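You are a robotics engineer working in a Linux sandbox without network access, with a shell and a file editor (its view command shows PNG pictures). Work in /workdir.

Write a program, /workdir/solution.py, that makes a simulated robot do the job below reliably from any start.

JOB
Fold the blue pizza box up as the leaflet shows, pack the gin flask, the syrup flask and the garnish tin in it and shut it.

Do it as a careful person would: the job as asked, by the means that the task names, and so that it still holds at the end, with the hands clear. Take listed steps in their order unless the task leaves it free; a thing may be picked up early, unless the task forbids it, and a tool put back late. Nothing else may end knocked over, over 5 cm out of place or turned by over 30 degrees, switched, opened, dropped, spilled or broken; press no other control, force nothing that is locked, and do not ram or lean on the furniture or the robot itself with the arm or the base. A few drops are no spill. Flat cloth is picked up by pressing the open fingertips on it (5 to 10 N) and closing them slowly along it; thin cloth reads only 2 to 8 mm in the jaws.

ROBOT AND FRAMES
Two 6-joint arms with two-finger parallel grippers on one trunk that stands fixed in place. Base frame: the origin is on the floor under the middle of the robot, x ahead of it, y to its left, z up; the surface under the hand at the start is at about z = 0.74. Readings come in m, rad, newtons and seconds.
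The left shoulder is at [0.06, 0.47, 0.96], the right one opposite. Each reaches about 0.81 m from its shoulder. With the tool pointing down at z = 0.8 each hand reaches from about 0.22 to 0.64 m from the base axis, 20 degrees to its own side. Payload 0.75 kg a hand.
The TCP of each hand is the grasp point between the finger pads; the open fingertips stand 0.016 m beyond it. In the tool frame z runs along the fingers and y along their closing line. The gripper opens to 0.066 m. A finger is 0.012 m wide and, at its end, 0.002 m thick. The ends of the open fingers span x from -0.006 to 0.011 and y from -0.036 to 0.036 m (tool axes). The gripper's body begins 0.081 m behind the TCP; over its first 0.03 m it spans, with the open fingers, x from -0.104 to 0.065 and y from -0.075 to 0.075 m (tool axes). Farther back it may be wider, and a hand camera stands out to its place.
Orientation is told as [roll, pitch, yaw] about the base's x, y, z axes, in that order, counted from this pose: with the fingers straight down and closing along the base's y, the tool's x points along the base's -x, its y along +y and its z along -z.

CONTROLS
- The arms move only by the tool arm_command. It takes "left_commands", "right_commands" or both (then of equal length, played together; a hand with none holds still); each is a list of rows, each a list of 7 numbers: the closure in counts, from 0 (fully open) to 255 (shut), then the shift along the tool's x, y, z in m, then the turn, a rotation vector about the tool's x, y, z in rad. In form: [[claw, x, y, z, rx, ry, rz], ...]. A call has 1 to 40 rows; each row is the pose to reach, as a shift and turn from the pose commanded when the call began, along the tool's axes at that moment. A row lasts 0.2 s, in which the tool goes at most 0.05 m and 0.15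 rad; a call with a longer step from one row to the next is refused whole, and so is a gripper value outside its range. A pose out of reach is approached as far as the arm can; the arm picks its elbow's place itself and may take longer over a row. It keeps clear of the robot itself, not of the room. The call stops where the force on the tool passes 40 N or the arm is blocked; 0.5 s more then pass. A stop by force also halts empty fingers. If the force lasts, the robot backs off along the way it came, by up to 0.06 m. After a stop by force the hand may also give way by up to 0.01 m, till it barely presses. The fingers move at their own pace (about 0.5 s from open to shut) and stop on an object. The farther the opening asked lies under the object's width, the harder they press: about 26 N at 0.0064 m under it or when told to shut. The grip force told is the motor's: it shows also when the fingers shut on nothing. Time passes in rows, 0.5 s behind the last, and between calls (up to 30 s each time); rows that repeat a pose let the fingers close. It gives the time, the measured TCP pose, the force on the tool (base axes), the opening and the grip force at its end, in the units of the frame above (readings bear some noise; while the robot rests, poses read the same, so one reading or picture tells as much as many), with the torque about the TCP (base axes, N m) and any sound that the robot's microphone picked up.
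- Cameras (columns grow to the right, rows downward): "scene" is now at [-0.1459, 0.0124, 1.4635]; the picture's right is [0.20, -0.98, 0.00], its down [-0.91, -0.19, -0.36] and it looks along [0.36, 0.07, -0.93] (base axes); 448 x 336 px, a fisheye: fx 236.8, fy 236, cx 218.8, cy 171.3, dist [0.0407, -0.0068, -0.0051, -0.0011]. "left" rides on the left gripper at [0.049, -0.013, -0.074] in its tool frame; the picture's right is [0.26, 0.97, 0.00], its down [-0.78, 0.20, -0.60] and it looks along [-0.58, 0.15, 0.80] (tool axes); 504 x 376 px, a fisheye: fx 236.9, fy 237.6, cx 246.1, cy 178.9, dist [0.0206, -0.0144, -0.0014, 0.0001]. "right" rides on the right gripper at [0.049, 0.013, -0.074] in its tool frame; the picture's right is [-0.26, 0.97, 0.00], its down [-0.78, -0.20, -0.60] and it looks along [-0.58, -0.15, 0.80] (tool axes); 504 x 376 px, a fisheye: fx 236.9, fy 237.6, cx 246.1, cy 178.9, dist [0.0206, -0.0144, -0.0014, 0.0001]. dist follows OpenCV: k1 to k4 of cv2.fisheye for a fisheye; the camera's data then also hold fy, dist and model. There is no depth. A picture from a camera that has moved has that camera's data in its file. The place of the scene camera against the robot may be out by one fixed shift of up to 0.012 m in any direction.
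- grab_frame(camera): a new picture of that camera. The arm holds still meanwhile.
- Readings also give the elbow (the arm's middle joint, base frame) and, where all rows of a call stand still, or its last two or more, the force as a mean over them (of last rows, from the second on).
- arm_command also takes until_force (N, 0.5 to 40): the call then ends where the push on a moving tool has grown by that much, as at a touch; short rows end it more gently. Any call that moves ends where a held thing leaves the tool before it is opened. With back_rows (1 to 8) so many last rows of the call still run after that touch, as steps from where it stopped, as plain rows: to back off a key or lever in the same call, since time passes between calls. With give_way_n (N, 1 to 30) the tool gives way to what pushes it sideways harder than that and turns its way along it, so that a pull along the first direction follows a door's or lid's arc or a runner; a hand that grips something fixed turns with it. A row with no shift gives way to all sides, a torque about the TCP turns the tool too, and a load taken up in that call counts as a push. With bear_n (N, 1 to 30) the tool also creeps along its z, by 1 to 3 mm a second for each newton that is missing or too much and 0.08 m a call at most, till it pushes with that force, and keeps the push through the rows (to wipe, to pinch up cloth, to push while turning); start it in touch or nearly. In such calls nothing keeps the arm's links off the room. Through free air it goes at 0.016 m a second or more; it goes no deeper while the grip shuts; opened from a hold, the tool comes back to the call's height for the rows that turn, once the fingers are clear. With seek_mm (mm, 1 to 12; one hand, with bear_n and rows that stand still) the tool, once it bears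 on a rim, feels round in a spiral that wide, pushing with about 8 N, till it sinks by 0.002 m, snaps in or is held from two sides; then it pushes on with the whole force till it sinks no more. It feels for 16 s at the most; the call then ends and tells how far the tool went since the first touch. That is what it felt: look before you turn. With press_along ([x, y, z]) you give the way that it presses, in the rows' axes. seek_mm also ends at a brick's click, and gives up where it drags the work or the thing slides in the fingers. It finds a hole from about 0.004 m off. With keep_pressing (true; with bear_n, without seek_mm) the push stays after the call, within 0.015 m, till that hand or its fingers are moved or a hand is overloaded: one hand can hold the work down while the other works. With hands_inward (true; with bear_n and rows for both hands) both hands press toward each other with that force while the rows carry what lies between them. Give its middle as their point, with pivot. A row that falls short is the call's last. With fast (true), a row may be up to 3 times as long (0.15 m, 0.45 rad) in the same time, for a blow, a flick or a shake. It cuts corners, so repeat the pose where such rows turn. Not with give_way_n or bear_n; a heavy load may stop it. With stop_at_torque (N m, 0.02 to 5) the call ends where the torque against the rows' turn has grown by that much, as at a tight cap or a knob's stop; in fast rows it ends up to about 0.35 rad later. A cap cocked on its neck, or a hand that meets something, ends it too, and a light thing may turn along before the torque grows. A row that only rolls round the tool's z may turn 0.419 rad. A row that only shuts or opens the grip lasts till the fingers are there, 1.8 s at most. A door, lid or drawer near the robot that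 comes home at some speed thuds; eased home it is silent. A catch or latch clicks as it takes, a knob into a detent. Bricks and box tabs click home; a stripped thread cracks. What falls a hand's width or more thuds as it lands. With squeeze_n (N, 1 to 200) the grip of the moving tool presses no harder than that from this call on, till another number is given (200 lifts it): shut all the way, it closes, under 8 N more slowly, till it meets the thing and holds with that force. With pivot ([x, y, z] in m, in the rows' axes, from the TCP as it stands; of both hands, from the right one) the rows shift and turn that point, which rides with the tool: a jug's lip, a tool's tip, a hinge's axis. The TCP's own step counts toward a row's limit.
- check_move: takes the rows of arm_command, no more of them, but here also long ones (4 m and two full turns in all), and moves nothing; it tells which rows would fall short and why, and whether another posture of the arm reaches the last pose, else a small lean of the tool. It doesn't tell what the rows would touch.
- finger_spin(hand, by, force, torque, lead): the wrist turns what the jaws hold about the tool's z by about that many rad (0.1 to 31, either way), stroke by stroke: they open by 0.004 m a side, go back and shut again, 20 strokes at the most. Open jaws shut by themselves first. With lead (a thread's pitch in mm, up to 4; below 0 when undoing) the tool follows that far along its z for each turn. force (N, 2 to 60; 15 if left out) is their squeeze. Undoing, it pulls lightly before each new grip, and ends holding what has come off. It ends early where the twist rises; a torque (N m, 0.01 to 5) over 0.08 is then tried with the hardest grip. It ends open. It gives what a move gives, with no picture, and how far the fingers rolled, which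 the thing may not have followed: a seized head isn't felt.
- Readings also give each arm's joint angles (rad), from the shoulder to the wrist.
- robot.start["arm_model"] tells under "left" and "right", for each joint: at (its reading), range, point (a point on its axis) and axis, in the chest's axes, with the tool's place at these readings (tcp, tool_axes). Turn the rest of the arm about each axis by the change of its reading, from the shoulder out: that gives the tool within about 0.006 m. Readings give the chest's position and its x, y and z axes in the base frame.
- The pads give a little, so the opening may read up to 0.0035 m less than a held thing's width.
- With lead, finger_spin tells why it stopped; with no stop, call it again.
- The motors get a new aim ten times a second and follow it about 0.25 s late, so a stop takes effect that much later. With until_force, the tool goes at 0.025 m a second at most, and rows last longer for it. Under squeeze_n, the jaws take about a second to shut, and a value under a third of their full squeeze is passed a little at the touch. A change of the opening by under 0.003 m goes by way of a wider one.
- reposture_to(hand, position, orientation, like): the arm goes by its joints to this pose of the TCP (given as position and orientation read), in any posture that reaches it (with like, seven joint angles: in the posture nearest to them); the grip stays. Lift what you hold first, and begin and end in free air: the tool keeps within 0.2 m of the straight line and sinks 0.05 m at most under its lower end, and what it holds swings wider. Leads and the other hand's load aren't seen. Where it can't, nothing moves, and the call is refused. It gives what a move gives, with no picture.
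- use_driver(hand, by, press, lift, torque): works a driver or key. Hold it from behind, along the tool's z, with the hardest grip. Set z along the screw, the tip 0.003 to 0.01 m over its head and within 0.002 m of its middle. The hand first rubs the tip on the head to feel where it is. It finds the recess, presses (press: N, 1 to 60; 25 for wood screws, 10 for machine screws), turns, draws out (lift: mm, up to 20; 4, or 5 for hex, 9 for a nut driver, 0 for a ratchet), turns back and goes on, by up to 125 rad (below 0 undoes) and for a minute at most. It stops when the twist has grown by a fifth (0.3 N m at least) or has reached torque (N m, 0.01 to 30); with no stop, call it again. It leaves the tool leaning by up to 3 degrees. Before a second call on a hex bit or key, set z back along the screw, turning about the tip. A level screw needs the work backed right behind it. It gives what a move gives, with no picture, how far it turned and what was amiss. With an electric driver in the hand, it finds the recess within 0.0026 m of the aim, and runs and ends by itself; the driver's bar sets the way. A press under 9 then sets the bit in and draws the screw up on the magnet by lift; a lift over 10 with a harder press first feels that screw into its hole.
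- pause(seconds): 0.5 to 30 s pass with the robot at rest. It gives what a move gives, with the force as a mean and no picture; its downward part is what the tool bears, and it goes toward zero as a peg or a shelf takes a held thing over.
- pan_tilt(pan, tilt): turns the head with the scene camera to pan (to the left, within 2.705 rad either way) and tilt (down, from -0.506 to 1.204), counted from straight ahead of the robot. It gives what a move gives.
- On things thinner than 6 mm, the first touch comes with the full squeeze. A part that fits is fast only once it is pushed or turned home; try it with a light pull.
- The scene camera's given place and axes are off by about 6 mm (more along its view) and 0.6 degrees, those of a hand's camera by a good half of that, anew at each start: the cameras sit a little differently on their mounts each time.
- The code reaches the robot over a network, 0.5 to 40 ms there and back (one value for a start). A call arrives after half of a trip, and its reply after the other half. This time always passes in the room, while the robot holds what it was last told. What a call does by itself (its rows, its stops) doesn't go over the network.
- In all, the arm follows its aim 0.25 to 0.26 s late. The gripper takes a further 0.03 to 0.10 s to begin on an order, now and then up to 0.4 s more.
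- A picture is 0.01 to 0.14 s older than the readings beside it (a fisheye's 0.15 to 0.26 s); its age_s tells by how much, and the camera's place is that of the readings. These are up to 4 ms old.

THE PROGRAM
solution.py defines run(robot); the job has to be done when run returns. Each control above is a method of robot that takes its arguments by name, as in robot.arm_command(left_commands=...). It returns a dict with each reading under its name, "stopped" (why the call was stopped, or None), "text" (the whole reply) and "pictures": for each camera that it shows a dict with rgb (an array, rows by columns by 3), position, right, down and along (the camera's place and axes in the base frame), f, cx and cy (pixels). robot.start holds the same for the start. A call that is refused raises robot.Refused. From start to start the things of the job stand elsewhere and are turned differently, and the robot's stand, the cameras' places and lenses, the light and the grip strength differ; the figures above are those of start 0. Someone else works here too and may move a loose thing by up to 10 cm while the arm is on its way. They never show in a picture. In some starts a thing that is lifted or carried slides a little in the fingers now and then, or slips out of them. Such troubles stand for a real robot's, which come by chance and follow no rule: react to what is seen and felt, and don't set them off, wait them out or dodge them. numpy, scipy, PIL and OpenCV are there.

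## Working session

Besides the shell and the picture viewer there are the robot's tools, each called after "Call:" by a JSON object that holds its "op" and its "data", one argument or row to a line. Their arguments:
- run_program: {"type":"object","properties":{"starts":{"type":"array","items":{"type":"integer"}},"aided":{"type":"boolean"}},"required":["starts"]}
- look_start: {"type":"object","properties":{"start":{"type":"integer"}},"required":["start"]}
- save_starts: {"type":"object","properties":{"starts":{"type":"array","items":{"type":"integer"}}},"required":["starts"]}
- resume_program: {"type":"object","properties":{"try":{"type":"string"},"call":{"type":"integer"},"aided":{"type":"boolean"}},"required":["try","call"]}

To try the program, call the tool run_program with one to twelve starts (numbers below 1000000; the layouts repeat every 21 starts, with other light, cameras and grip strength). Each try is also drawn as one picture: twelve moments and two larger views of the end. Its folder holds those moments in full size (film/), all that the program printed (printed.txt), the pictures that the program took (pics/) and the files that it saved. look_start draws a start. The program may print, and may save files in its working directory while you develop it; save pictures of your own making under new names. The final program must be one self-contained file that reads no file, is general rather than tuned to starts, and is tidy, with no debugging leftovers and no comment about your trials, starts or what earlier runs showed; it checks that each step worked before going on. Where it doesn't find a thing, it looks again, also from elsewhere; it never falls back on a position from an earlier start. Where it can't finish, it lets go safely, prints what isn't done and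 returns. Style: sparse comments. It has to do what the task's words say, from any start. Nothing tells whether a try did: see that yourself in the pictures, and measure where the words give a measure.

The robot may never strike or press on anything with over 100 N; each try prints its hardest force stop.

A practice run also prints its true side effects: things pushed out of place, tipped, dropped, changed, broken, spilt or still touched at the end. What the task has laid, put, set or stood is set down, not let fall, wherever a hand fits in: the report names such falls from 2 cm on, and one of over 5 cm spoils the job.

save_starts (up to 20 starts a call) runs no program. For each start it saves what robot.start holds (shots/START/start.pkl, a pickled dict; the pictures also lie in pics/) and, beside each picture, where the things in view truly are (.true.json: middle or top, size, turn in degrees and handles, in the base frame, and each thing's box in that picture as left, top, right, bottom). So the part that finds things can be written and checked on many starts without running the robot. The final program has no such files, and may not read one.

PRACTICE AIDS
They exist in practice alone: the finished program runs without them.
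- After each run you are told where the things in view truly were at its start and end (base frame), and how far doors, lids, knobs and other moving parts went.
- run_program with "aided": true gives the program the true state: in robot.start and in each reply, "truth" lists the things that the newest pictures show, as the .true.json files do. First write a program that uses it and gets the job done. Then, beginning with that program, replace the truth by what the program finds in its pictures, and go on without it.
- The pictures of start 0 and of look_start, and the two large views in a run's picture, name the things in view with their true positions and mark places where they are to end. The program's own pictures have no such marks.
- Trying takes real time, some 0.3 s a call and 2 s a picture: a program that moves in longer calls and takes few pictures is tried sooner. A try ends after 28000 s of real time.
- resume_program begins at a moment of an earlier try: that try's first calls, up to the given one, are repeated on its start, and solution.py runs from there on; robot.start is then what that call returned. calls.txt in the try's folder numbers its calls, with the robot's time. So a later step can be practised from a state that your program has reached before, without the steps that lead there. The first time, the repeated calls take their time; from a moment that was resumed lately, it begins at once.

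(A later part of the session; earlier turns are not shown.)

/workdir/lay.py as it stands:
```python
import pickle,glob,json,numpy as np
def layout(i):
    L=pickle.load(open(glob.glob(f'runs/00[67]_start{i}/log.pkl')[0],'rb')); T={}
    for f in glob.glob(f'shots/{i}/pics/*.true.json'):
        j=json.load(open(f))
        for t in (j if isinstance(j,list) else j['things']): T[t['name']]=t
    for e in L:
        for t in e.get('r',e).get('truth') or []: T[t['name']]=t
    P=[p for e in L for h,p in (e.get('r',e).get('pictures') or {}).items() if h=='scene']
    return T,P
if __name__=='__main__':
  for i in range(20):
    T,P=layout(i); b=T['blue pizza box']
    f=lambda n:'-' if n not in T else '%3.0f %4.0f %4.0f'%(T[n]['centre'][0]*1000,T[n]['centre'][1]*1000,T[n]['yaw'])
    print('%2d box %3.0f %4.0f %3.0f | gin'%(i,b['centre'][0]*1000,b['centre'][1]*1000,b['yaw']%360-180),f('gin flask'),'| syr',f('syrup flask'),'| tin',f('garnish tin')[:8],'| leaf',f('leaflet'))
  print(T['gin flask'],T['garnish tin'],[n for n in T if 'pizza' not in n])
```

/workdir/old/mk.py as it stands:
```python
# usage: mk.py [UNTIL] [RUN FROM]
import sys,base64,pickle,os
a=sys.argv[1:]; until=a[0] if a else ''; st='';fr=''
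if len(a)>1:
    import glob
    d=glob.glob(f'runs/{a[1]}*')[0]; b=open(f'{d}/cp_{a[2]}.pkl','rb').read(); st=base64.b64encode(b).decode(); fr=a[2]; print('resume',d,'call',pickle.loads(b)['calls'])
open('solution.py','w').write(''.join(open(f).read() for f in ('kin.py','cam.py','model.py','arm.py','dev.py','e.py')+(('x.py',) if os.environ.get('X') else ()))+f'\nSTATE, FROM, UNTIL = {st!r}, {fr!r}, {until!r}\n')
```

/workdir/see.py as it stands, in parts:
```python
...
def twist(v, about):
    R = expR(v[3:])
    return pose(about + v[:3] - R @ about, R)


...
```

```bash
        slide(g, a, then)
    a.jaws(0.03)
    a.rise(0.05)
    a.go(g.B @ (hand([-120, -20, 70], aim(180, 0, 0)) if part == NEAR else hand([0, 110, 110], aim(0, 0, -25))), OPEN)
    g.look(a)


def scoop(g, a, E):
    """Works a fingertip against the flat side's cut edge and lifts it by friction, feeling for a slip."""
    H = lambda t, lean, out, dz: B @ E @ hand([51.3 * cos(t) + out, 0, 51.3 * sin(t) + dz + 3 * sin(lean)], aim(0, -lean), 30)
    F = lambda inward, lift: (B @ E)[:3, :3] @ [-inward, 0, lift]
    for _ in range(4):
        B = g.B
        a.go(H(0, 2, 8, 30), 0.06, 0.03)
        a.settle(H(0, 2, 7, 12))
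        B = g.look(a)
        if g.angles[FAR] > 8:
            return None
        a.move(H(0, 2, 5, 4), H(0, 2, 5, -2), step=0.004, push=[F(0, 0), F(0, -4)])
        B = B @ up(a.tip(B)[2] / 1000)
        for k in range(2):
            a.move(H(0, 2 + 2 * k, -1, -1), step=0.003, push=F(11, -5))
            a.move(H(0, 20, -1, -1), turn=0.04, push=F(11, -6))
            a.move(H(0, 20, 3, -1), H(0, 4 + 3 * k, 4, -1), step=0.003, turn=0.05, push=F(-2, -4))
        a.move(H(0, 7, -1, -1), step=0.003, push=F(12, -5))
        more = 2
        for t, lean, deep, push, lift in (2, 12, 0, 10, 0), (6, 18, 0, 10, 1), (12, 20, 0, 10, 2), (20, 20, 0, 10, 1), (32, 18, 1, 9, 0), (45, 12, 3, 7, 0):
            a.move(H(t, lean, -1, -deep), push=F(push + more, lift), step=0.003, turn=0.05)
            felt = 2 * a.squeeze()
            if felt < 0.15 * push:
                break
            more = np.clip(more + 0.8 * (push - felt), -3, 8) if push > 9 else more / 2
        else:
            a.move(H(60, 8, -1, -4), H(75, 4, 0, -10), push=[F(7, 0), F(5, 0)], step=0.004)
            return B
        a.rise(0.01)
        g.expect({FAR: 0}, {FAR: max(0, t / 2 - 5)}, doubt=4)
    raise Failed('the side slips off the fingertip')


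def fold_side(g, s):
    a, pin, part = g.right, g.left, ('side', s)
    if s < 0:
        bring(g, NEAR_PLACE)
    a.go(g.B @ hand([110 * s, -80, 80], aim(90 - 90 * s)), OPEN)
    press(g, pin, *((-45, 0, leaning(g, pin, -45, 0, 35)) if s > 0 else (10, 15, aim(198, 0, -33))))
    E = pose([0.0915 * s, -0.02, 0], Rz(D(90 - 90 * s)))
    H = lambda t, lean, out, dz: B @ E @ hand([51.3 * cos(t) + out, 0, 51.3 * sin(t) + dz], aim(0, -lean), 30)
    F = lambda inward, lift: (B @ E)[:3, :3] @ [-inward, 0, lift]
    a.finger(30)
    B = scoop(g, a, E) if s > 0 and g.angles[part] <= 8 else None
    if B is None:
        B = g.B
        a.go(H(g.angles[part], 5, 8, 20), 0.06)
        B, t0 = g.look(a), g.angles[part]
        deep = min(12, 51.3 * sin(t0) - 1)
        a.move(H(t0, 5, 8, -deep), H(t0, 8, -1, -deep), push=[F(0, 0), F(3, 0)], step=0.005)
        a.move(*[H(t, 8 if t < 65 else 4, -1, -10) for t in np.linspace(t0, max(t0, 75), 6)[1:]], push=F(4, 0.5), step=0.004)
    g.expect({part: 92}, {part: 70}, {part: 40}, {part: 10})
    for e in 1, -1:
        g.angles['ear', s, e], g.doubt['ear', s, e] = -28, 14
    r = lambda t: 36 + max(0, t - 100) / 9
    arc = lambda t: B @ E @ hand([r(t) * cos(t) + 1.5 * sin(t), -25 * s, r(t) * sin(t) + 1.5 - 1.5 * cos(t)], aim(0, 0, 6 - 6 * s), 14)
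    a.move(arc(90), opening=0.028, push=F(5, 0), step=0.005)
    a.finger(14)
    way = np.linspace(90, 155, 7)[1:]
    a.move(*map(arc, way), push=[F(5 * sin(t), 5 * cos(t)) for t in way], step=0.006)
    t = 155
    for _ in range(8):
        x, _, z = a.tip(B @ E)
        reached = math.degrees(math.atan2(z - 1.5, x) + math.asin(1.5 / math.hypot(x, z - 1.5)))
        if reached > 154.5:
            break
        t += min(6, 157.5 - reached)
        a.move(arc(t), push=F(5 * sin(t), 5 * cos(t)), step=0.002, hold=3)
    a.force = a.force / 2
    a.rest()
    g.pause(12)
    a.move(*[up(-0.003 * (t < 125)) @ arc(t) for t in np.linspace(150, 80, 6)[1:]], step=0.008)
    a.rise(0.045)
    pin.rise()
    g.park(pin)
    a.go(g.B @ hand([70 * s, -20, 90], aim(90 - 90 * s)), OPEN)
    g.look(a)


EARS = [('ear', s, e) for e in (1, -1) for s in (1, -1)]


def fold_ears(g):
    a = g.right
    bring(g, EAR_PLACE)
    press(g, g.left, 0, 180, aim(180, 0, -30), 8)
    a.finger(0)
    for part in EARS:
        _, s, e = part
        if g.angles[part] > 75:
            continue
        lean = lambda t: -14 * np.clip(1 - t / 70, 0, 1) * (s > 0 < e)
        P = lambda t, z=34: B @ pose([0.0915 * s, 0.0932 * e, 0], Rz(D(t * s * e))) @ hand([0, 30 * e, z], aim(0 if s * e > 0 else 180, 0, lean(t)))
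        B = g.B
        a.go(P(max(-25, g.angles[part]), 68), 0.05)
        B, t0 = g.look(a), max(-30, g.angles[part] + 6)
        a.move(P(t0, 68), P(t0), step=0.01)
        a.pinch()
        g.expect({part: 85}, {part: 45}, {part: t0})
        a.move(*map(P, np.linspace(t0, 146, 12)[1:]), turn=0.09)
        g.pause(10)
        a.move(*map(P, np.linspace(146, 90, 5)), turn=0.12)
        a.jaws(0.02)
        a.move(P(90, 68), P(90, 85), opening=[None, OPEN], step=0.015)
        g.look(a, needed=False)
    g.left.rise()


def raise_front(g):
    a, E = g.left, pose([-0.015, 0.0965, 0], Rz(D(90)))
    H = lambda t, lean, out, dz, y=30: B @ E @ hand([105.5 * cos(t) + out, 0, 105.5 * sin(t) + dz], aim(0, -lean), y)
    F = lambda inward, lift: (B @ E)[:3, :3] @ [-inward, 0, lift]
    B = g.B
    a.finger(30)
    a.go(H(g.angles['front'], 20, 12, 20), 0.06)
    B, t0 = g.look(a), g.angles['front']
    deep = min(16, 105.5 * sin(t0) - 2)
    g.expect({'front': 44}, {'front': t0}, doubt=6)
    a.move(H(t0, 20, 16, -deep), H(t0, 24, -6, -deep), step=0.008)
    a.move(*[H(t, 32 - t / 2.5, -6, -16) for t in np.linspace(t0, 50, 5)[1:]], push=F(1, 1), step=0.006)
    a.move(H(60, 8, -3, -16), H(72, 8, 0, -16), H(85, 8, 1, -16, 22), H(95, 8, 1, -16, 14), opening=[0.06, 0.06, 0.044, 0.028], push=F(3, 0), step=0.006)
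    g.pause(8)
    a.move(*[H(t, 8, 2, -14, 14) for t in (80, 65, 50, 40)], H(40, 8, 10, 35, 14), step=0.012)


ROLLED = {'front': 90, 'top': 81, 'inner': 98}


def roll_front(g):
    """Raises the front wall and rolls the inner wall over the ears till its tabs click into the base."""
    a, pin, E = g.left, g.right, pose([-0.02, 0, 0], Rz(D(90)))
    bring(g, FRONT_PLACE)
    press(g, pin, -10, -20, aim(0, 0, -33))
    if g.angles['front'] < 33:
        raise_front(g)

    def H(front, top, inner=0, out=0, dz=0):
        way = max(front + top + inner, 102)
        y, z = apply(panel_frames({'front': front, 'top': top, 'inner': inner})['inner'], [0, 0.202, 0])[1:] * 1000
        return B @ E @ hand([y - 28 * cos(way) + out, 0, z - 28 * sin(way) + dz], aim(0, -20, 10), -36)

    def squeeze(y, z, lean, less=None, **kw):
        width = (98 - y) / cos(lean)
        a.finger(-width / 2)
        a.move(B @ E @ hand([y - 3, 0, z], aim(0, -lean, 10), -width / 2), opening=None if less is None else (width - less) / 1000, **kw)

    F = lambda force, way: B[:3, :3] @ [0, -force * sin(way), force * cos(way)]
    B = g.B
    a.finger(-36)
    a.go(H(*map(g.angles.get, ROLLED), 12, 50), OPEN)
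    B = g.look(a)
    f0, t0, i0 = map(g.angles.get, ROLLED)
    if f0 < 30:
        raise Failed('the front wall fell back')
    g.expect(ROLLED, {'front': 52, 'top': 57, 'inner': 34}, {'front': f0, 'top': t0, 'inner': i0}, {'front': 88, 'top': 60, 'inner': 118}, doubt=6)
    a.move(H(f0, t0, i0, 12, 50), H(f0, t0, i0, 12), H(f0, t0, i0), step=0.008)
    a.move(*[H(f, t0, i0) for f in np.linspace(f0, 92, 5)[1:]], push=F(2, 90), step=0.008)
    way = [t for t in (12, 25, 40, 55, 70) if t > t0] + [90]
    a.move(*[H(92, t) for t in way], push=[F(8, 90 + t) for t in way], step=0.005)
    for y, z, lean in (60, 46, 20), (63, 34, 14), (67, 22, 7), (71, 14, 0):
        squeeze(y, z, lean, 0, push=(0, 0, -11), step=0.003)
    for _ in range(5):
        if a.tip(B)[2] < 9.5:
            break
        z -= min(4, a.tip(B)[2] - 7.5)
        squeeze(y, z, 0, push=(0, 0, -11), step=0.001, hold=1)
    z = a.tip(B)[2]
    for y, less in (77, 5), (83, 5), (89, 9):
        squeeze(y, z, 0, less, push=(0, 0, -5), step=0.003, hold=2)
    squeeze(y, z - 3, 0, push=(0, 0, -15), hold=1)
    squeeze(y, z - 3, -8, push=(0, 0, -15), turn=0.04)
    g.pause(3)
    a.move(B @ E @ hand([88, 0, 8], aim(0, 0, 10), -3.5), opening=0.03, hold=1)
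    a.jaws(OPEN)
    a.rise(0.08)
    pin.rise(0.07)
    g.park(pin)
    a.go(g.B @ hand([0, 70, 90], aim(90, 0, 10)))
    g.look(a)
    g.angles.update({part: 88 for part in EARS if g.angles['front'] > 80})
E
cat > lid.py <<'E'


def hold(g, place=LID_PLACE):
    """The left hand takes the tray by its front wall, if it has not, and keeps it at the place."""
    a = g.left
    if g.held is None:
        H = lambda z: hand([0, 93, z], aim(90, 0, 10))
        a.finger(0)
        a.go(g.B @ H(75), 0.045)
        B = g.look(a)
        a.move(B @ H(75), B @ H(24), step=0.012)
        a.pinch(0.005, 0.014)
        g.held = np.linalg.inv(g.B) @ a.want
    g.B = station(place)
    a.move(g.B @ g.held, step=0.008, turn=0.04)
    a.move(a.want, push=(0, 0, -4))
    a.rest()


def release(g):
    if g.held is not None:
        g.left.jaws(0.03)
        g.left.rise(0.06)
        g.held = None


def swung(yaw):
    """The lid's working place, turned about the middle of the front wall."""
    x, y, _ = LID_PLACE
    return x + 0.093 * sin(yaw), y + 0.093 * (1 - cos(yaw)), yaw


def fold_back(g):
    """The left hand tips the tray to lift the lid's end; the right forks the lid there and swings it up."""
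    a, holder = g.right, g.left
    g.park(a)
    hold(g)
    B, flat = g.B, holder.want
    tipped = lambda t: B @ twist([0, 0, 0, -D(t), 0, 0], [0, 0.098, 0]) @ np.linalg.inv(B) @ flat
    arc = lambda t, r=196: B @ hand([0, -96.5 - r * cos(t), r * sin(t)], axes([0, sin(t - 14), cos(t - 14)], [0, cos(t - 14), -sin(t - 14)]), -33)
    a.finger(-33)
    a.go(pose([0, -0.11, 0.02]) @ arc(25), OPEN)
    more = max(0, 18 - 0.6 * g.angles['back'])
    holder.move(tipped(more / 2), tipped(more), turn=0.05)
    a.move(arc(25), step=0.015)
    holder.move(tipped(more / 2), tipped(-4), turn=0.05)
    holder.move(holder.want, push=(0, 0, -4))
    holder.rest()
    g.expect({'back': 35}, {'back': 15}, {'back': 0}, doubt=6)
    g.doubt['lid'] = 3
    a.move(*map(arc, (32, 40, 50, 60, 70, 80, 90, 97)), step=0.015)
    g.pause(8)
    a.move(*map(arc, (85, 70, 55, 38)), arc(38, 310), step=0.025)
    g.look(a, needed=False)
    g.watch()


def fold_wing(g, s):
    """Turns the wing in a loose fork, so that the lid is left free."""
    a, part = g.right, ('wing', s)
    hold(g, swung(-3 if s > 0 else 10))
    z = np.array([-s * sin(12), cos(12), 0])
    R = axes([0, 0, 1], z)
    P = lambda t, slack=0, out=0: B @ panel_frames({**g.angles, part: t})[part] @ hand([112 * s, -313, 1.5] + (20 - out) * z, R @ Rz(-s * D(slack)))
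    B, t0 = g.B, g.angles[part]
    a.finger(0)
    a.go(up(0.035) @ P(t0, 0, 60), 0.05)
    a.settle(up(0.035) @ P(t0, 0, 45))
    B, t0 = g.look(a), g.angles[part]
    a.move(P(t0, 0, 45), P(t0), step=0.012)
    a.jaws(0.009, 3)
    g.expect({part: 56}, {part: 28}, {part: t0})
    a.move(*[P(t, 21) for t in np.linspace(t0, 105, 9)], turn=0.08)
    g.pause(5)
    a.move(P(90, 21), P(75, 21), P(60, 5), turn=0.12)
    a.jaws(0.03)
    a.move(P(60, 0, 60), step=0.015)
    a.move(up(0.02) @ P(60, 0, 75), opening=OPEN)
    g.look(a)


def fold_flap(g):
    a = g.right
    hold(g)
    P = lambda t, out=0: B @ panel_frames({**g.angles, 'flap': t})['flap'] @ hand([0, -352 - out, 1.5], axes([0, 0, 1], [0, 1, 0]))
    B, t0 = g.B, g.angles['flap']
    a.finger(0)
    a.go(up(0.035) @ P(t0, 55), OPEN)
    a.settle(up(0.035) @ P(t0, 40))
    B, t0 = g.look(a), g.angles['flap']
    a.move(P(t0, 40), P(t0), step=0.012)
    a.pinch()
    g.expect({'flap': 72}, {'flap': 35}, {'flap': t0})
    a.move(*map(P, np.linspace(t0, 124, 11)[1:]), turn=0.08)
    g.pause(10)
    a.move(P(110), P(95), P(75), turn=0.12)
    a.jaws(0.03)
    a.move(P(75, 45), step=0.015)
    g.watch()


def flatten_flap(g):
    """Squeezes the flap flat onto the lid, so that it stays past the right angle and finds its own way in."""
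    a = g.right
    hold(g)
    lid = lambda: B @ panel_frames(g.angles)['lid']
    P = lambda s, z, width, tilt=0: lid() @ hand([0, -330.8 + s, z], axes([0, -sin(tilt), cos(tilt)], [0, cos(tilt), sin(tilt)]), -width / 2)
    B = g.B
    a.finger(-33)
    a.go(P(-50, -15, 66, 20), OPEN)
    a.settle(P(-30, -15, 66, 20))
    B = g.look(a, needed=False)
    a.move(P(-30, -15, 66, 20), P(10, -15, 66, 20), P(10, 3, 66, 20), step=0.01)
    a.finger(-17)
    g.expect({'flap': 104}, {'flap': 72})
    a.move(P(3, 3, 48, 20), P(3, 3, 34, 20), opening=[0.048, 0.034], step=0.005, hold=2)
    a.move(P(20, 3, 34, 15), P(35, 3, 34, 8), P(50, 3, 34, 3), step=0.005, push=lid()[:3, 1] * 5)
    a.finger(-5)
    a.move(P(50, 3, 26), P(50, 3, 18), P(50, 3, 10), opening=[0.026, 0.018, 0.008], step=0.004, hold=2)
    g.pause(10)
    a.finger(-33)
    a.move(P(50, -5, 66), opening=OPEN, step=0.008, hold=2)
    a.move(P(-30, -8, 66), P(-50, -8, 66), step=0.02)
    g.look(a, needed=False)


def lid_angles(t):
    bend = np.clip((t - 36) / 7, 0, 6)
    return {'back': min(90, t - bend), 'lid': max(bend, t - 90)}


def corner(t, x, s=1, off=0):
    """One finger behind the lid, opened by t in all, and the other outside its wing at x."""
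    F = panel_frames(lid_angles(t))['lid']
    e = np.interp(t, (36, 90, 120, 180), (5, 15, 32, 50)) if s > 0 else 92
    R = axes(F[:3, :3] @ [-60.2, 0, -27 * s], [0, cos(e), -sin(e)])
    return hand(apply(F, np.array([s * (x - 60), -267.6 + 20 * (s < 0), -off - 1]) / 1000) * 1000, R, 33 * s)


def opened(g):
    return g.angles['back'] + g.angles['lid']


def shut(g):
    """Swings the lid over, squeezes both wings in between the walls and presses the lid home."""
    a, b = g.right, g.left
    if not is_at(g, LID_PLACE, 0.012, 4):
        hold(g)
        release(g)
    stopper = lambda y, z: hand([25, y, z], axes([1, 0, 0], [0, -cos(40), -sin(40)]))
    b.finger(0)
    b.go(g.B @ stopper(150, 80), OPEN)
    b.settle(g.B @ stopper(125, 50))
    B = g.look(b)
    b.move(B @ stopper(108, 36), B @ stopper(99, 36), step=0.005)
    b.rest()
    t0 = opened(g)
    a.finger(33)
    a.go(pose([0, -0.1, 0.01]) @ g.B @ corner(t0, 116, off=15), OPEN)
    A = g.B
    a.move(A @ corner(t0, 116, off=15), step=0.015)
    g.expect(lid_angles(124), lid_angles(100), lid_angles(65), lid_angles(t0), doubt=5)
    a.move(*[A @ corner(t, 116) for t in np.linspace(t0 + 5, 128, 8)], step=0.015)
    g.pause(5)
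    b.move(B @ stopper(115, 38), B @ stopper(140, 90), step=0.01)
    b.finger(-33)
    T = up(0.08) @ g.B @ corner(124, 125, -1, 5)
    b.go(pose([0, 0.06, 0]) @ T)
    b.move(T)
    B, t0 = g.look(b), opened(g)
    if t0 < 112:
        raise Failed('the lid did not come over')
    A = A @ pose((corner(128, 116) - corner(t0, 116))[:3, 3] * [0, 1, 1])
    b.settle(up(0.02) @ B @ corner(t0, 125, -1))
    b.move(B @ corner(t0, 125, -1), step=0.008)

    def both(way, x, inward, on, step):
        F = lambda s: B[:3, :3] @ [-s * inward, on * cos(way[0]), -on * sin(way[0])]
        together({a: ([A @ corner(t, x) for t in way], F(1)), b: ([B @ corner(t, x, -1) for t in way], F(-1))}, step)

    both([t0], 104, 1, 0.5, 0.004)
    both([t0], 76, 10, 0.5, 0.004)
    both(np.linspace(t0, 143, 5)[1:], 76, 10, 2, 0.005)
    both([143], 104, 0, 0, 0.008)
    b.rise(0.08)
    g.expect({**lid_angles(143), ('wing', 1): 88, ('wing', -1): 88}, doubt=5)
    b.go(g.B @ hand([0, 170, 130], aim(0, 0, 20)))
    g.look(b, needed=False)
    a.move(*[A @ corner(t, 104) for t in (153, 160, 166, 171)], step=0.008, push=(0, 0, -4))
    a.move(A @ corner(176, 104), A @ corner(180, 108), push=(0, 0, -14), step=0.005)
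    g.pause(10)
    a.rise(0.08)
    g.expect(lid_angles(179), lid_angles(165), lid_angles(145), doubt=5)
    g.look(b)
    g.park()
E
cat > items.py <<'E'


WIDTH = {'garnish tin': 0.048, 'gin flask': 0.04, 'syrup flask': 0.04}


def grasps(name):
    """Ways to take the item, in its own frame, each with what it costs."""
    tin = 'tin' in name
    turns = [(t, 0) for t in range(0, 360, 15)] if tin else itertools.product((0, 180), (0, -18, 18))
    for (turn, skew), pitch, roll in itertools.product(turns, range(-40, 41, 10), (0, -10, 10)):
        G = hand([0, 0 if tin else -11, 6 + 4 * abs(sin(pitch)) + 30 * abs(sin(roll))], aim(turn + skew, roll, pitch))
        yield (pitch / 20) ** 2 + (roll / 5) ** 2 + (skew / 6) ** 2, G, not skew and not roll


def plan_carry(g, name, goals, arms, exact):
    """The cheapest hand, grasp and goal; goals are costs with poses."""
    H, best = cv2.dilate(g.heights(name), np.ones((3, 3))), (math.inf, None)

    def cost(a, T, opening):
        total = effort(a.h, T)
        if total < math.inf and effort(a.h, T @ up(-0.08)) < math.inf and min(clearance(H, T @ up(-d), opening) for d in (0, 0.02, 0.04, 0.08)) > 0:
            return total
        return math.inf

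    picks = [(c + cost(a, g.items[name] @ G, OPEN), a, G) for c, G, square in grasps(name) for a in arms if square or not exact]
    for c, a, G in sorted(picks, key=lambda p: p[0])[:80]:
        for more, goal in goals:
            if c + more < best[0]:
                best = min(best, (c + more + cost(a, goal @ G, WIDTH[name] + 0.008), (a, G, goal)), key=lambda b: b[0])
    return best[1]


def spot(g, a, name):
    """Finds the item again from the hand above it; tells whether it lay as was thought."""
    cam, was = a.camera(), g.items[name]
    found = find_items(cam, g.table & near(was[:3, 3], 0.14))
    if name not in found:
        raise Failed('the %s is not where it was' % name)
    T = pose(found[name][:3, 3], was[:3, :3] if 'tin' in name else found[name][:3, :3])
    g.items[name] = fit_item(cam, name, T)
    d, turn = apart(was, g.items[name])
    return d < 0.02 and turn < D(15)


def carry(g, name, goals, arms, into_box=False):
    """Takes the item to the best goal that a hand can serve; tells whether there was one."""
    for _ in range(3):
        way = plan_carry(g, name, goals, arms, into_box)
        if way is None:
            return False
        a, G, goal = way
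        g.park(*{g.left, g.right} - {a})
        a.finger(0)
        a.go(g.items[name] @ G @ up(-0.08), OPEN)
        if spot(g, a, name):
            break
    T, B = g.items[name] @ G, g.B
    a.settle(T @ up(-0.035))
    a.move(T, step=0.006)
    a.pinch(WIDTH[name] - 0.007, WIDTH[name] + 0.012)
    width, was = a.opening(), g.items.pop(name)
    try:
        a.rise(0.04)
        a.go(goal @ G @ up(-0.075 if into_box else -0.04), clear=0.07 if into_box else 0.04)
        if abs(a.opening() - width) > 0.01:
            raise Failed('the %s slipped from the fingers' % name)
        if into_box:
            goal = g.look(a, loaded=True) @ np.linalg.inv(B) @ goal
    except Failed:
        if abs(a.opening() - width) < 0.01:
            set_down(a, was @ G, name)
        raise
    set_down(a, goal @ G, name)
    g.items[name] = pose([*goal[:2, 3], TABLE], goal[:3, :3])
    spot(g, a, name)
    return True


def set_down(a, T, name):
    if apart(a.want, T)[0] > 0.1:
        a.go(T @ up(-0.06), clear=0.07)
    a.settle(T @ up(-0.035))
    a.move(T, step=0.005, push=(0, 0, -4))
    a.jaws(WIDTH[name] + 0.008, 3)
    a.move(T @ up(-0.045), T @ up(-0.085), opening=[None, OPEN], step=0.012)


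def workspace(g):
    """Where the box and the finger that lifts its front will pass."""
    if g.angles['front'] > 80:
        return paint([P for B in (g.B, station(LID_PLACE)) for P in box_shapes(B, g.angles)], 0.012)
    folded = {FAR: 90, NEAR: 90}
    shapes = box_shapes(station(FRONT_PLACE), folded) + [footprint([(-35, 0), (5, 0), (5, 232), (-35, 232)], station(FRONT_PLACE))]
    if g.angles[NEAR] < 80:
        shapes += box_shapes(station(NEAR_PLACE), {FAR: 90})
    for k in np.linspace(0, 1, 9) if g.angles[FAR] < 80 else [0]:
        shapes += box_shapes(blend(g.B, station(FLAT), k), g.angles)
    return paint(shapes, 0.01)


def free_places(g, name, taken):
    """Poses on the table, clear of what is taken and of the other items, that the left hand reaches."""
    others = paint([footprint(ITEMS[k], T) for k, T in g.items.items() if k != name], 0.025)
    blocked = np.float32(taken | others | (cv2.erode(np.uint8(g.table), np.ones((7, 7))) == 0))
    reach = np.linalg.norm(GRID - shoulder('left')[:2], axis=2)
    cost = np.linalg.norm(GRID - g.items[name][:2, 3], axis=2) * 8 + (np.maximum(reach - 0.5, 0) / 0.06) ** 2
    out, here = [], planar(0.4, 0, 0)
    for turn in range(0, 360, 30):
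        x, y = cells(here[:3, 3])
        shape = paint([footprint(ITEMS[name], planar(0.4, 0, D(turn)))])[y - 18:y + 19, x - 18:x + 19]
        left = np.where((cv2.filter2D(blocked, -1, np.float32(shape)) < 0.5) & (GRID[..., 0] > 0.27) & (reach < 0.64), cost, math.inf)
        for _ in range(4):
            at = np.unravel_index(left.argmin(), left.shape)
            if left[at] < math.inf:
                out.append((left[at], planar(*GRID[at], D(turn))))
                left[near(GRID[at], 0.04)] = math.inf
    return sorted(out, key=lambda goal: goal[0])


def in_the_way(g):
    taken = workspace(g)
    return [name for name, T in sorted(g.items.items(), reverse=True)
            if (paint([footprint(ITEMS[name], T)]) & taken).sum() > 12 or np.linalg.norm((T[:3, 3] - shoulder('left'))[:2]) > 0.665]


def make_room(g):
    """Sets aside what lies in the box's way or beyond the left hand's reach."""
    for name in in_the_way(g):
        arms, box = (g.left, g.right), paint(box_shapes(g.B, g.angles), 0.015)
        for taken in workspace(g), box, workspace(g):
            if name in in_the_way(g):
                carry(g, name, free_places(g, name, taken), arms)
    g.park()


def berths(g, name):
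    if 'tin' in name:
        return [(0, g.B @ pose([0, -0.053, CARD], Rz(D(turn)))) for turn in range(0, 360, 15)]
    others = [apply(np.linalg.inv(g.B), T[:3, 3])[0] for k, T in g.items.items() if 'flask' in k and k != name and packed(g, k)]
    return [(cost + (x < 0), g.B @ pose([x, y, CARD], Rz(D(turn))))
            for x in (0.036, -0.036) if all(x * other < 0 for other in others) for cost, y, turn in ((0, 0.015, 180), (1.5, 0.021, 0))]


def packed(g, name):
    if name not in g.items:
        return False
    x, y, _ = footprint(ITEMS[name], np.linalg.inv(g.B) @ g.items[name]).T
    return np.abs(x).max() < 0.08 and -0.088 < y.min() and y.max() < 0.074


def pack(g, name):
    release(g)
    g.park(g.right)
    if name not in g.items:
        g.survey()
    if name not in g.items:
        raise Failed('the %s is not to be seen' % name)
    if not carry(g, name, berths(g, name), [g.left], True):
        carry(g, name, free_places(g, name, paint(box_shapes(g.B, g.angles), 0.035)), (g.left, g.right))
E
cat > main.py <<'E'


def past(part, least):
    return lambda g: g.angles[part] >= least


def roomy(step):
    """The step, after a look that nothing has come into the box's way."""
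    def both(g):
        g.survey()
        make_room(g)
        step(g)
    return both


STEPS = [
    ('find the blank', lambda g: g.table is not None, find_things),
    ('lay the blank ready', lambda g: is_at(g, FLAT, 0.02, 8), lambda g: (make_room(g), drag(g))),
    ('fold up the far side', past(FAR, 87), lambda g: (make_room(g), fold_side(g, 1))),
    ('crease the near side', past(NEAR, 10), roomy(lambda g: crack(g, NEAR, NEAR_PLACE, NEAR_PLACE))),
    ('fold up the near side', past(NEAR, 87), lambda g: fold_side(g, -1)),
    ('turn the ears in', lambda g: min(map(g.angles.get, EARS)) > 75, fold_ears),
    ('crease the front wall', past('front', 9), roomy(lambda g: crack(g, 'front', EAR_PLACE, FRONT_PLACE))),
    ('roll the front wall over', lambda g: g.angles['front'] > 83 and g.angles['top'] > 69 and g.angles['inner'] > 85, roll_front),
    ('fold up the back wall', past('back', 25), fold_back),
    ('fold the far wing', past(('wing', 1), 44), lambda g: fold_wing(g, 1)),
    ('fold the near wing', past(('wing', -1), 44), lambda g: fold_wing(g, -1)),
    ('fold the flap', past('flap', 55), fold_flap),
    ('set the flap', past('flap', 94), flatten_flap),
    *[('pack the ' + name, lambda g, name=name: packed(g, name), lambda g, name=name: pack(g, name)) for name in ITEMS],
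    ('shut the lid', lambda g: opened(g) > 172, shut),
]


def attempt(g, done, step):
    """Tries the step till it is seen done, starting afresh from a new look after each mishap."""
    trouble = None
    for _ in range(5):
        try:
            if trouble:
                g.let_go()
                if g.table is not None:
                    g.options.reverse()
                    g.angles.update(g.options[0])
                    g.survey()
                trouble = None
            if not done(g):
                step(g)
            if done(g):
                return None
        except (Failed, g.robot.Refused) as error:
            trouble = str(error)
    return trouble or 'it does not stay as it should'


def run(robot):
    g = Job(robot)
    for k, (_, done, step) in enumerate(STEPS):
        trouble = attempt(g, done, step)
        if trouble:
            with contextlib.suppress(Failed, robot.Refused):
                g.let_go()
            print('Not done: %s (%s).' % (', '.join(what for what, _, _ in STEPS[k:]), trouble))
            return
    print('The box is folded, packed and shut.')
E
cat > dev.py <<'E'


# ---------------- development harness
import pickle, base64, builtins, sys, traceback, time, zlib
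np.set_printoptions(suppress=True, linewidth=220, precision=1)
NAMES = {'left side': ('side', 1), 'right side': ('side', -1), 'front wall': 'front', 'wall top': 'top', 'inner wall': 'inner', 'back wall': 'back', 'lid': 'lid', 'lid flap': 'flap',
         'left lid wing': ('wing', 1), 'right lid wing': ('wing', -1), 'left front ear': ('ear', 1, 1), 'left back ear': ('ear', 1, -1), 'right front ear': ('ear', -1, 1), 'right back ear': ('ear', -1, -1)}
def short(k): return k if isinstance(k, str) else k[0][0] + ''.join('+' if s > 0 else '-' for s in k[1:])
def say(*a):
    with open('out.txt', 'a') as f: builtins.print(*a, file=f)
def where():
    f, out = sys._getframe(1), []
    while f:
        n = f.f_lineno
        for name, lo, hi in SPANS:
            if lo < n <= hi and f.f_code.co_filename == where.__code__.co_filename and f.f_code.co_name not in ('send', 'pause', 'frame', '<lambda>', 'both', '<genexpr>'): out.append('%s:%d' % (f.f_code.co_name, n - lo))
        f = f.f_back
    return '<'.join(out[:2])
class Spy:
    def __init__(s, robot):
        s.robot, s.start, s.Refused = robot, robot.start, robot.Refused
        s.st = dict(calls=0, true={}, told={}, B=None, tb=None, things={}, start=None); s.log = []; s.g = None
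    def note(s, r, kind, kw):
        st = s.st
        for t in r.get('truth', []):
            n = t['name'].replace('blue pizza box ', ''); st['things'][n] = t
            if 'now' in t and n in NAMES: st['true'][NAMES[n]] = t['now']
            if n == 'blue pizza box': st['B'] = planar(*t['centre'][:2], D(t['yaw'] - 180)); st['tb'] = (round(t['centre'][0] * 1000), round(t['centre'][1] * 1000), round(t['yaw'] % 360 - 180), t['tilt'])
        now = {k: round(v, 1 if abs(v) < 4 else None) for k, v in st['true'].items()}
        ch = ['%s=%s' % (short(k), v) for k, v in now.items() if abs(v - st['told'].get(k, 0)) > (0.9 if abs(v) < 4 else 1.5)]
        st['told'].update({k: v for k, v in now.items() if '%s=%s' % (short(k), v) in ch})
        pos = {'box': st['tb'], **{n[:3]: (*[round(c * 1000) for c in t['centre'][:2]], round(t['yaw']), t['tilt'], round(t['centre'][2] * 1000 - 740)) for n, t in st['things'].items() if n in ITEMS}}
        for n, v in pos.items():
            if v and (n not in st['told'] or np.abs(np.subtract(v, st['told'][n])).max() > 2): ch.append('%s=%s' % (n, ','.join(map(str, v)))); st['told'][n] = v
        x = ''
        for h in SIDE:
            if h + '_commands' in kw and st['B'] is not None and s.g:
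                T = pose(r[h + '_position'], rpy2R(r[h + '_orientation']))
                x += ' %s%s o%.0f f%.1f' % (h[0], np.round(apply(np.linalg.inv(st['B']) @ T, getattr(s.g, h).spot) * 1000).astype(int).tolist(), r[h + '_opening'] * 1000, r[h + '_grasp_force'])
        extra = [l[:160] for l in r.get('text', '').split('\n') if l and not l.startswith(('t:', 'left_', 'right_', 'left joints', 'right joints', 'chest', 'head'))] if kind == 'arm_command' else []
        if kind == 'arm_command' or ch: say('#%d %s%s' % (st['calls'], where(), x.replace(', ', ' ')), *ch, *['!' + e for e in extra])
    def __getattr__(s, kind):
        def call(**kw):
            r = getattr(s.robot, kind)(**kw); s.st['calls'] += 1; s.note(r, kind, kw)
            return {k: v for k, v in r.items() if k != 'truth'}
        return call
    def picture(s, cam, **kw):
        d = dict(vars(cam)); d['rgb'] = cv2.imencode('.png', cam.rgb)[1]; d['view'] = zlib.compress(np.uint8(cam.view).tobytes())
        s.log.append(dict(call=s.st['calls'], cam=d, where=where(), true=dict(s.st['true']), trueB=s.st['B'], things=dict(s.st['things']), **kw))
def spy_on(spy):
    match, items, fit1 = Job.match, find_items, fit_item
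    def m(g, cam, places, slack, error, about, share, **kw):
        args = dict(places=places, slack=slack, error=error, about=about, kw=kw, angles=dict(g.angles), doubt=dict(g.doubt), options=list(g.options)); before = dict(g.angles)
        b = match(g, cam, places, slack, error, about, share, **kw); st = spy.st
        spy.picture(cam, args=args, fit=b and (b.B, b.angles))
        x = 'NO MATCH'
        if b:
            x = '%d/%d odd%.0f' % (b.found, b.shown, b.odd)
            if st['B'] is not None:
                X = apply(np.linalg.inv(b.B), about); e = lambda B: np.round((apply(B, X) - apply(st['B'], X)) * 1000).astype(int).tolist()
                x += ' local%s world%s %.0f' % (e(b.B), np.round((b.place - st['B'])[:2, 3] * 1000).astype(int).tolist(), (heading(b.place) - heading(st['B']) + 180) % 360 - 180)
            x += ' ' + ' '.join('%s:%.0f(%s)' % (short(k), g.angles[k], '%.0f' % st['true'][k] if k in st['true'] else '?') for k in g.doubt if k in args['options'][0] or abs(g.angles[k] - st['true'].get(k, g.angles[k])) > 5) + (' UNSURE' if g.options[0] else '')
        say('   see #%d %s %s' % (st['calls'], where(), x.replace(', ', ' ')))
        return b
    def err(n, T):
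        t = spy.st['things'].get(n)
        return '%s%s' % (n[:3], [round(v) for v in ((*(T[:2, 3] - t['centre'][:2]) * 1000, ((heading(T) - t['yaw'] + 180) % 360 - 180) * ('tin' not in n)) if t else (*T[:2, 3] * 1000, heading(T)))])
    def fi(cam, allowed):
        out = items(cam, allowed); spy.picture(cam, items=out)
        say('   items #%d' % spy.st['calls'], where(), *[err(n, T).replace(', ', ' ') for n, T in out.items()]); return out
    def f1(cam, name, T):
        out = fit1(cam, name, T); spy.log[-1]['item'] = (name, out); say('   item', err(name, out).replace(', ', ' ')); return out
    Job.match = m; globals().update(find_items=fi, fit_item=f1)
    Failed.__init__ = lambda e, *a: (Exception.__init__(e, *a), say('   FAILED', where(), *a) if 'out of view' not in a[0] else 0)[0]
def run(robot):
    spy = Spy(robot); spy_on(spy); g = Job(spy); spy.g = g; first = 0
    if STATE:
        st = pickle.loads(zlib.decompress(base64.b64decode(STATE))); first = st.pop('step'); spy.st = st.pop('spy')
        for h in SIDE: vars(getattr(g, h)).update(st.pop(h))
        vars(g).update(st)
    else: spy.note(robot.start, 'start', {})
    try:
        for k, (what, done, step) in list(enumerate(STEPS))[first:]:
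            st = {n: v for n, v in vars(g).items() if n not in ('robot', 'last', 'left', 'right')}
            st.update({h: {n: v for n, v in vars(getattr(g, h)).items() if n != 'rig'} for h in SIDE}, step=k, spy=spy.st)
            pickle.dump(st, open('cp_%d.pkl' % k, 'wb')); say('-- %d %s: call %d t %.0f' % (k, what, spy.st['calls'], g.last['t']))
            if k == UNTIL: break
            def counted(g, n=[0]):
                n[0] += 1
                if n[0] > TRIES: raise KeyboardInterrupt
                step(g)
            trouble = attempt(g, done, counted)
            if trouble: say('GAVE UP', what, trouble); break
        else: say('-- DONE t %.0f' % g.last['t'])
    except KeyboardInterrupt: say('GAVE UP', what, 'tries')
    except Exception: say('CRASH', traceback.format_exc())
    finally:
        spy.grab_frame(camera='scene'); say('END', ' '.join('%s=%.0f' % (short(k), v) for k, v in spy.st['true'].items()))
        pickle.dump(spy.log, open('log.pkl', 'wb'))
E
cat > mk.py <<'E'
# usage: mk.py final | mk.py UNTIL TRIES [RUN STEP]
import sys,base64,pickle,glob,zlib
FILES=('kin.py','cam.py','model.py','arm.py','see.py','core.py','fold.py','lid.py','items.py','main.py')
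def source(dev=True):
    src='';spans=[]
    for f in FILES:
        n=src.count('\n'); src+=open(f).read()
        if f in FILES[5:9]: spans.append((f,n,src.count('\n')))
    return src+(open('dev.py').read()+f'\nSPANS = {spans!r}\n' if dev else '')
if __name__=='__main__':
    a=sys.argv[1:]; st=''
    if a[0]=='final': open('solution.py','w').write(source(False)); sys.exit()
    if len(a)>2:
        d=glob.glob(f'runs/{a[2]}*')[0]; b=open(f'{d}/cp_{a[3]}.pkl','rb').read(); st=base64.b64encode(zlib.compress(b)).decode(); print('resume',d,'call',pickle.loads(b)['spy']['calls'])
    open('solution.py','w').write(source()+f'STATE, UNTIL, TRIES = {st!r}, {int(a[0])}, {int(a[1])}\n')
E
cat > dry.py <<'E'
# usage: dry.py layouts... : reach / leaflet check without the robot
import sys,pickle,time
from mk import source
from lay import layout
exec(source()+"STATE=''\n")
say=builtins.print
Failed.__init__=lambda e,*a:(Exception.__init__(e,*a),print('    FAILED',where(),*a))[0]
class Mock:
    class Refused(Exception): pass
    def __init__(s,i):
        s.start=pickle.load(open(f'shots/{i}/start.pkl','rb')); s.r=dict(s.start,text='',stopped=None); s.T,s.P=layout(i)
    def arm_command(s,**kw):
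        for h in SIDE:
            if h+'_commands' in kw:
                a=getattr(g,h); T=fk(h,a.q); s.r[h+'_position']=T[:3,3]; s.r[h+'_orientation']=Rot.from_matrix(T[:3,:3]@R0).as_euler('xyz'); s.r[h+'_opening']=OPEN*(1-a.grip/255); s.r[h+'_grasp_force']=5; s.r[h+'_joint angles']=np.insert(a.q,2,0)
        s.r['t']+=.2*len(list(kw.values())[0])+.5; s.n=getattr(s,'n',0)+1
        return dict(s.r)
    def pause(s,seconds): s.r['t']+=seconds; return dict(s.r)
plan0=Arm.plan
def plan(a,T,*r):
    out=plan0(a,T,*r); w=where()
    d=np.linalg.norm(T[:3,3]-T[:3,2]*L3-shoulder(a.h)); c=clearance(g.room-(g.room<.001),T,OPEN*(1-a.grip/255))
    if d>.592: warn[w+' far']=max(warn.get(w+' far',0),round(d*1000))
    if c<0: warn[w+' room']=min(warn.get(w+' room',0),round(c*1000))
    if np.abs(a.q[[3,5]]).max()>2.9: warn[w+' wrist']=round(np.abs(a.q[[3,5]]).max(),2)
    if abs(a.q[4])<.12: warn[w+' sing']=round(a.q[4],2)
    return out
Arm.plan=plan; Arm.pinch=lambda a,*r:a.jaws(0)
def look(g,*a,**k): g.options=[{}]; return g.B
Job.look=look; Job.watch=lambda g,*a:look(g) is not None; Job.survey=lambda g:g.park()
def spot(g,a,n): return True
sd=set_down
def set_down(a,T,name): sd(a,T,name); V and print('    ',a.h,name,np.round(T[:2,3]*1000),'lean %.0f'%math.degrees(math.acos(-T[2,2])))
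V='-v' in sys.argv; last=int(sys.argv[sys.argv.index('-u')+1]) if '-u' in sys.argv else 99
for i in [int(x) for x in sys.argv[1:(sys.argv+['-v']).index('-u' if '-u' in sys.argv else '-v')]]:
    m=Mock(i); g=Job(m); warn={}; b=m.T['blue pizza box']; g.B=planar(*b['centre'][:2],D(b['yaw']-180)); t0=time.time()
    g.items={n:planar(*m.T[n]['centre'][:2],D(m.T[n]['yaw'])) for n in ITEMS}
    cam=Cam(m.P[-1]); cam.view=clear_view(cam,'scene'); B=find_box(cam,g.B,{},[[0]],.05)[0]; cam.p+=(g.B-Sight(cam,B,{},{},(.008,.008,.05),(0,0,.008,0,0,0),B[:3,3],gap=3,reaches=(12,6)).B)[:3,3]
    map_table(g,cam); g.park(); print(i)
    for what,done,step in STEPS[1:last]:
        try:
            for k in range(3):
                if not done(g): step(g)
            if not done(g): print('   NOT DONE',what)
            if 'ready' in what and in_the_way(g): print('   in the way',in_the_way(g))
        except Failed as e: break
    print('   t %.0f calls %d cpu %.0f'%(m.r['t'],m.n,time.time()-t0),warn)
E
python3 - <<'E'
s=open('core.py').read()
s=s.replace('''    cam = g.scene()
    top = table_top(cam)
    hidden = leaflet(cam, top & ~paint(box_shapes(g.B, {}), 0.02))
    g.room = np.maximum(g.room, np.float32(np.minimum(0.28, 2.7 * CELL * hidden.cumsum(0))))
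    g.table = top & (g.room < 0.001) | top & (GRID[..., 0] < 0.2)
    g.survey()
''','''    map_table(g, g.scene())
    g.survey()
''').replace('''def find_things(g):''','''def map_table(g, cam):
    top = table_top(cam)
    depth = CELL * leaflet(cam, top & ~paint(box_shapes(g.B, {}), 0.02)).cumsum(0)
    g.room = np.maximum(g.room, np.float32(np.minimum(0.28, 2.7 * depth)))
    g.table = top & (depth == 0)


def find_things(g):''')
open('core.py','w').write(s)
E
python3 dry.py 12 -v
```

```text
12
     left garnish tin [444. 133.] lean 0Traceback (most recent call last):
  File "/workdir/dry.py", line 43, in <module>
    if not done(g): step(g)
                    ~~~~^^^
  File "<string>", line 1599, in both
  File "<string>", line 1607, in <lambda>
  File "<string>", line 1039, in crack
  File "<string>", line 1037, in <lambda>
  File "<string>", line 1032, in <lambda>
  File "<string>", line 617, in twist
ValueError: operands could not be broadcast together with shapes (6,) (3,) 
```

```bash
cd /workdir && sed -i 's/return pose(about + v\[:3\] - R @ about, R)/return pose(about - R @ about + v[:3], R)/' see.py && python3 dry.py 12 -v; wc -l kin.py cam.py model.py arm.py see.py core.py fold.py lid.py items.py main.py
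```

```text
12
     left garnish tin [444. 133.] lean 0
     left garnish tin [359. -86.] lean 20
     left gin flask [368. 224.] lean 0
     left gin flask [368. 224.] lean 0
     left gin flask [368. 224.] lean 0
   NOT DONE pack the gin flask
     left syrup flask [496. 187.] lean 30
     left syrup flask [506. 185.] lean 0
     left syrup flask [506. 185.] lean 0
   NOT DONE pack the syrup flask
   t 827 calls 351 cpu 6 {'shut:159 wrist': np.float64(2.91), 'shut:161 wrist': np.float64(2.91)}
   88 kin.py
   43 cam.py
  143 model.py
  228 arm.py
  283 see.py
  149 core.py
  299 fold.py
  195 lid.py
  159 items.py
   65 main.py
 1652 total
```

```bash
cd /workdir && sed -i 's/6 + 4 \* abs(sin(pitch)) + 30/8 + 3 * abs(sin(pitch)) + 30/; s/WIDTH\[name\] + 0.008/WIDTH[name] + 0.006/; s/for x in (0.036, -0.036)/for x in (0.031, -0.031)/' items.py && python3 dry.py $(seq 0 19) -v 2>&1 | sed 's/np.float64//g; s/garnish //; s/ flask//' | tr '\n' '|' | sed 's/|\([0-9]\)/\n\1/g; s/  */ /g'
```

```text
0| FAILED drag:54 the right hand cannot reach [ 0.4 -0.1 0.8]| t 15 calls 8 cpu 0 {'press:22<drag:52 wrist': (2.97), 'press:24<drag:52 wrist': (2.97), 'press:25<drag:52 wrist': (2.97), 'press:26<drag:52 wrist': (2.97), 'press:27<drag:52 wrist': (2.97)}
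1| left gin [322. 153.] lean 0| left tin [359. -86.] lean 20| left gin [391. -3.] lean 10| left syrup [329. -13.] lean 0| t 782 calls 311 cpu 4 {'shut:159 wrist': (2.91), 'shut:161 wrist': (2.91)}
2| left syrup [283. 139.] lean 0| left gin [407. 143.] lean 0| left tin [476. 175.] lean 30| left tin [359. -86.] lean 20| left gin [391. -3.] lean 10| left syrup [329. -13.] lean 0| t 806 calls 324 cpu 4 {'shut:159 wrist': (2.91), 'shut:161 wrist': (2.91)}
3| left gin [311. 167.] lean 0| left tin [359. -86.] lean 20| left gin [391. -3.] lean 10| left syrup [329. -13.] lean 0| t 763 calls 303 cpu 3 {'scoop:136<fold_side:163 room': -7, 'shut:159 wrist': (2.91), 'shut:161 wrist': (2.91)}
4| left syrup [433. 129.] lean 0| left gin [297. 153.] lean 0| left tin [359. -86.] lean 20| left gin [391. -10.] lean 10| left syrup [329. -13.] lean 0| t 802 calls 321 cpu 4 {'shut:159 wrist': (2.91), 'shut:161 wrist': (2.91)}
5| left syrup [441. 144.] lean 30| left gin [563. 118.] lean 20| right tin [280. 127.] lean 30| NOT DONE lay the blank ready| left tin [359. -86.] lean 20| left gin [391. -23.] lean 20| left syrup [329. -13.] lean 0| t 839 calls 342 cpu 4 {'shut:159 wrist': (2.91), 'shut:161 wrist': (2.91)}
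6| left syrup [406. 203.] lean 41| left gin [328. 166.] lean 0| left tin [359. -86.] lean 20| left gin [391. -10.] lean 10| left syrup [329. -13.] lean 0| t 802 calls 322 cpu 4 {'shut:159 wrist': (2.91), 'shut:161 wrist': (2.91)}
7| left gin [297. 153.] lean 0| left tin [359. -86.] lean 20| left gin [391. -10.] lean 10| left syrup [329. -6.] lean 0| t 793 calls 311 cpu 3 {'shut:159 wrist': (2.91), 'shut:161 wrist': (2.91)}
8| left syrup [458. 129.] lean 10| left gin [549. 123.] lean 40| left tin [271. 125.] lean 10| left tin [359. -86.] lean 20| left gin [391. -23.] lean 20| left syrup [329. -6.] lean 0| t 804 calls 323 cpu 4 {'shut:159 wrist': (2.91), 'shut:161 wrist': (2.91)}
9| left syrup [452. 126.] lean 10| left tin [339. 157.] lean 0| NOT DONE lay the blank ready| left tin [359. -86.] lean 20| left gin [391. -10.] lean 10| left syrup [329. -6.] lean 0| t 816 calls 331 cpu 4 {'shut:159 wrist': (2.91), 'shut:161 wrist': (2.91)}
10| left gin [392. 143.] lean 0| left tin [359. -86.] lean 20| left gin [391. -3.] lean 10| left syrup [329. -6.] lean 0| t 765 calls 303 cpu 4 {'shut:159 wrist': (2.91), 'shut:161 wrist': (2.91)}
11| left syrup [411. 144.] lean 20| left gin [534. 153.] lean 10| left tin [358. -84.] lean 30| left gin [391. -10.] lean 10| left syrup [329. -13.] lean 0| t 794 calls 314 cpu 4 {'shut:159 wrist': (2.91), 'shut:161 wrist': (2.91)}
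12| left tin [444. 133.] lean 0| left tin [359. -86.] lean 20| left gin [391. -3.] lean 10| left syrup [496. 187.] lean 30| left syrup [329. -6.] lean 0| t 802 calls 321 cpu 4 {'shut:159 wrist': (2.91), 'shut:161 wrist': (2.91)}
13| left gin [485. 166.] lean 20| NOT DONE lay the blank ready| left tin [359. -86.] lean 20| left gin [391. -10.] lean 10| left syrup [329. -13.] lean 0| t 814 calls 323 cpu 4 {'shut:159 wrist': (2.91), 'shut:161 wrist': (2.91)}
14| left syrup [312. 153.] lean 0| left gin [423. 159.] lean 0| left tin [358. -80.] lean 20| left gin [391. -10.] lean 10| left syrup [329. -13.] lean 0| t 798 calls 321 cpu 4 {'shut:159 wrist': (2.91), 'shut:161 wrist': (2.91)}
15| left gin [427. 129.] lean 0| right tin [277. 127.] lean 20| in the way ['syrup']| left tin [359. -86.] lean 20| left gin [391. -3.] lean 10| NOT DONE pack the syrup| t 776 calls 304 cpu 7 {'shut:159 wrist': (2.91), 'shut:161 wrist': (2.91)}
16| left syrup [380. 143.] lean 0| left gin [277. 136.] lean 0| left tin [359. -86.] lean 20| left gin [391. -3.] lean 10| left syrup [329. -6.] lean 0| t 808 calls 322 cpu 4 {'shut:159 wrist': (2.91), 'shut:161 wrist': (2.91)}
17| left gin [376. 145.] lean 0| left tin [454. 174.] lean 10| left tin [359. -86.] lean 20| left gin [391. -10.] lean 10| left syrup [329. -26.] lean 10| t 812 calls 330 cpu 4 {'shut:159 wrist': (2.91), 'shut:161 wrist': (2.91)}
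18| left syrup [402. 129.] lean 0| left gin [267. 130.] lean 10| right tin [377. 55.] lean 40| left tin [508. 142.] lean 0| FAILED drag:54 the right hand cannot reach [ 0.4 -0.2 0.8]| t 114 calls 53 cpu 2 {'park:45 far': 606}
19| left gin [439. 133.] lean 0| left tin [358. -84.] lean 30| left gin [391. -10.] lean 10| left syrup [329. -13.] lean 0| t 777 calls 311 cpu 4 {'shut:159 wrist': (2.91), 'shut:161 wrist': (2.91)}|
```

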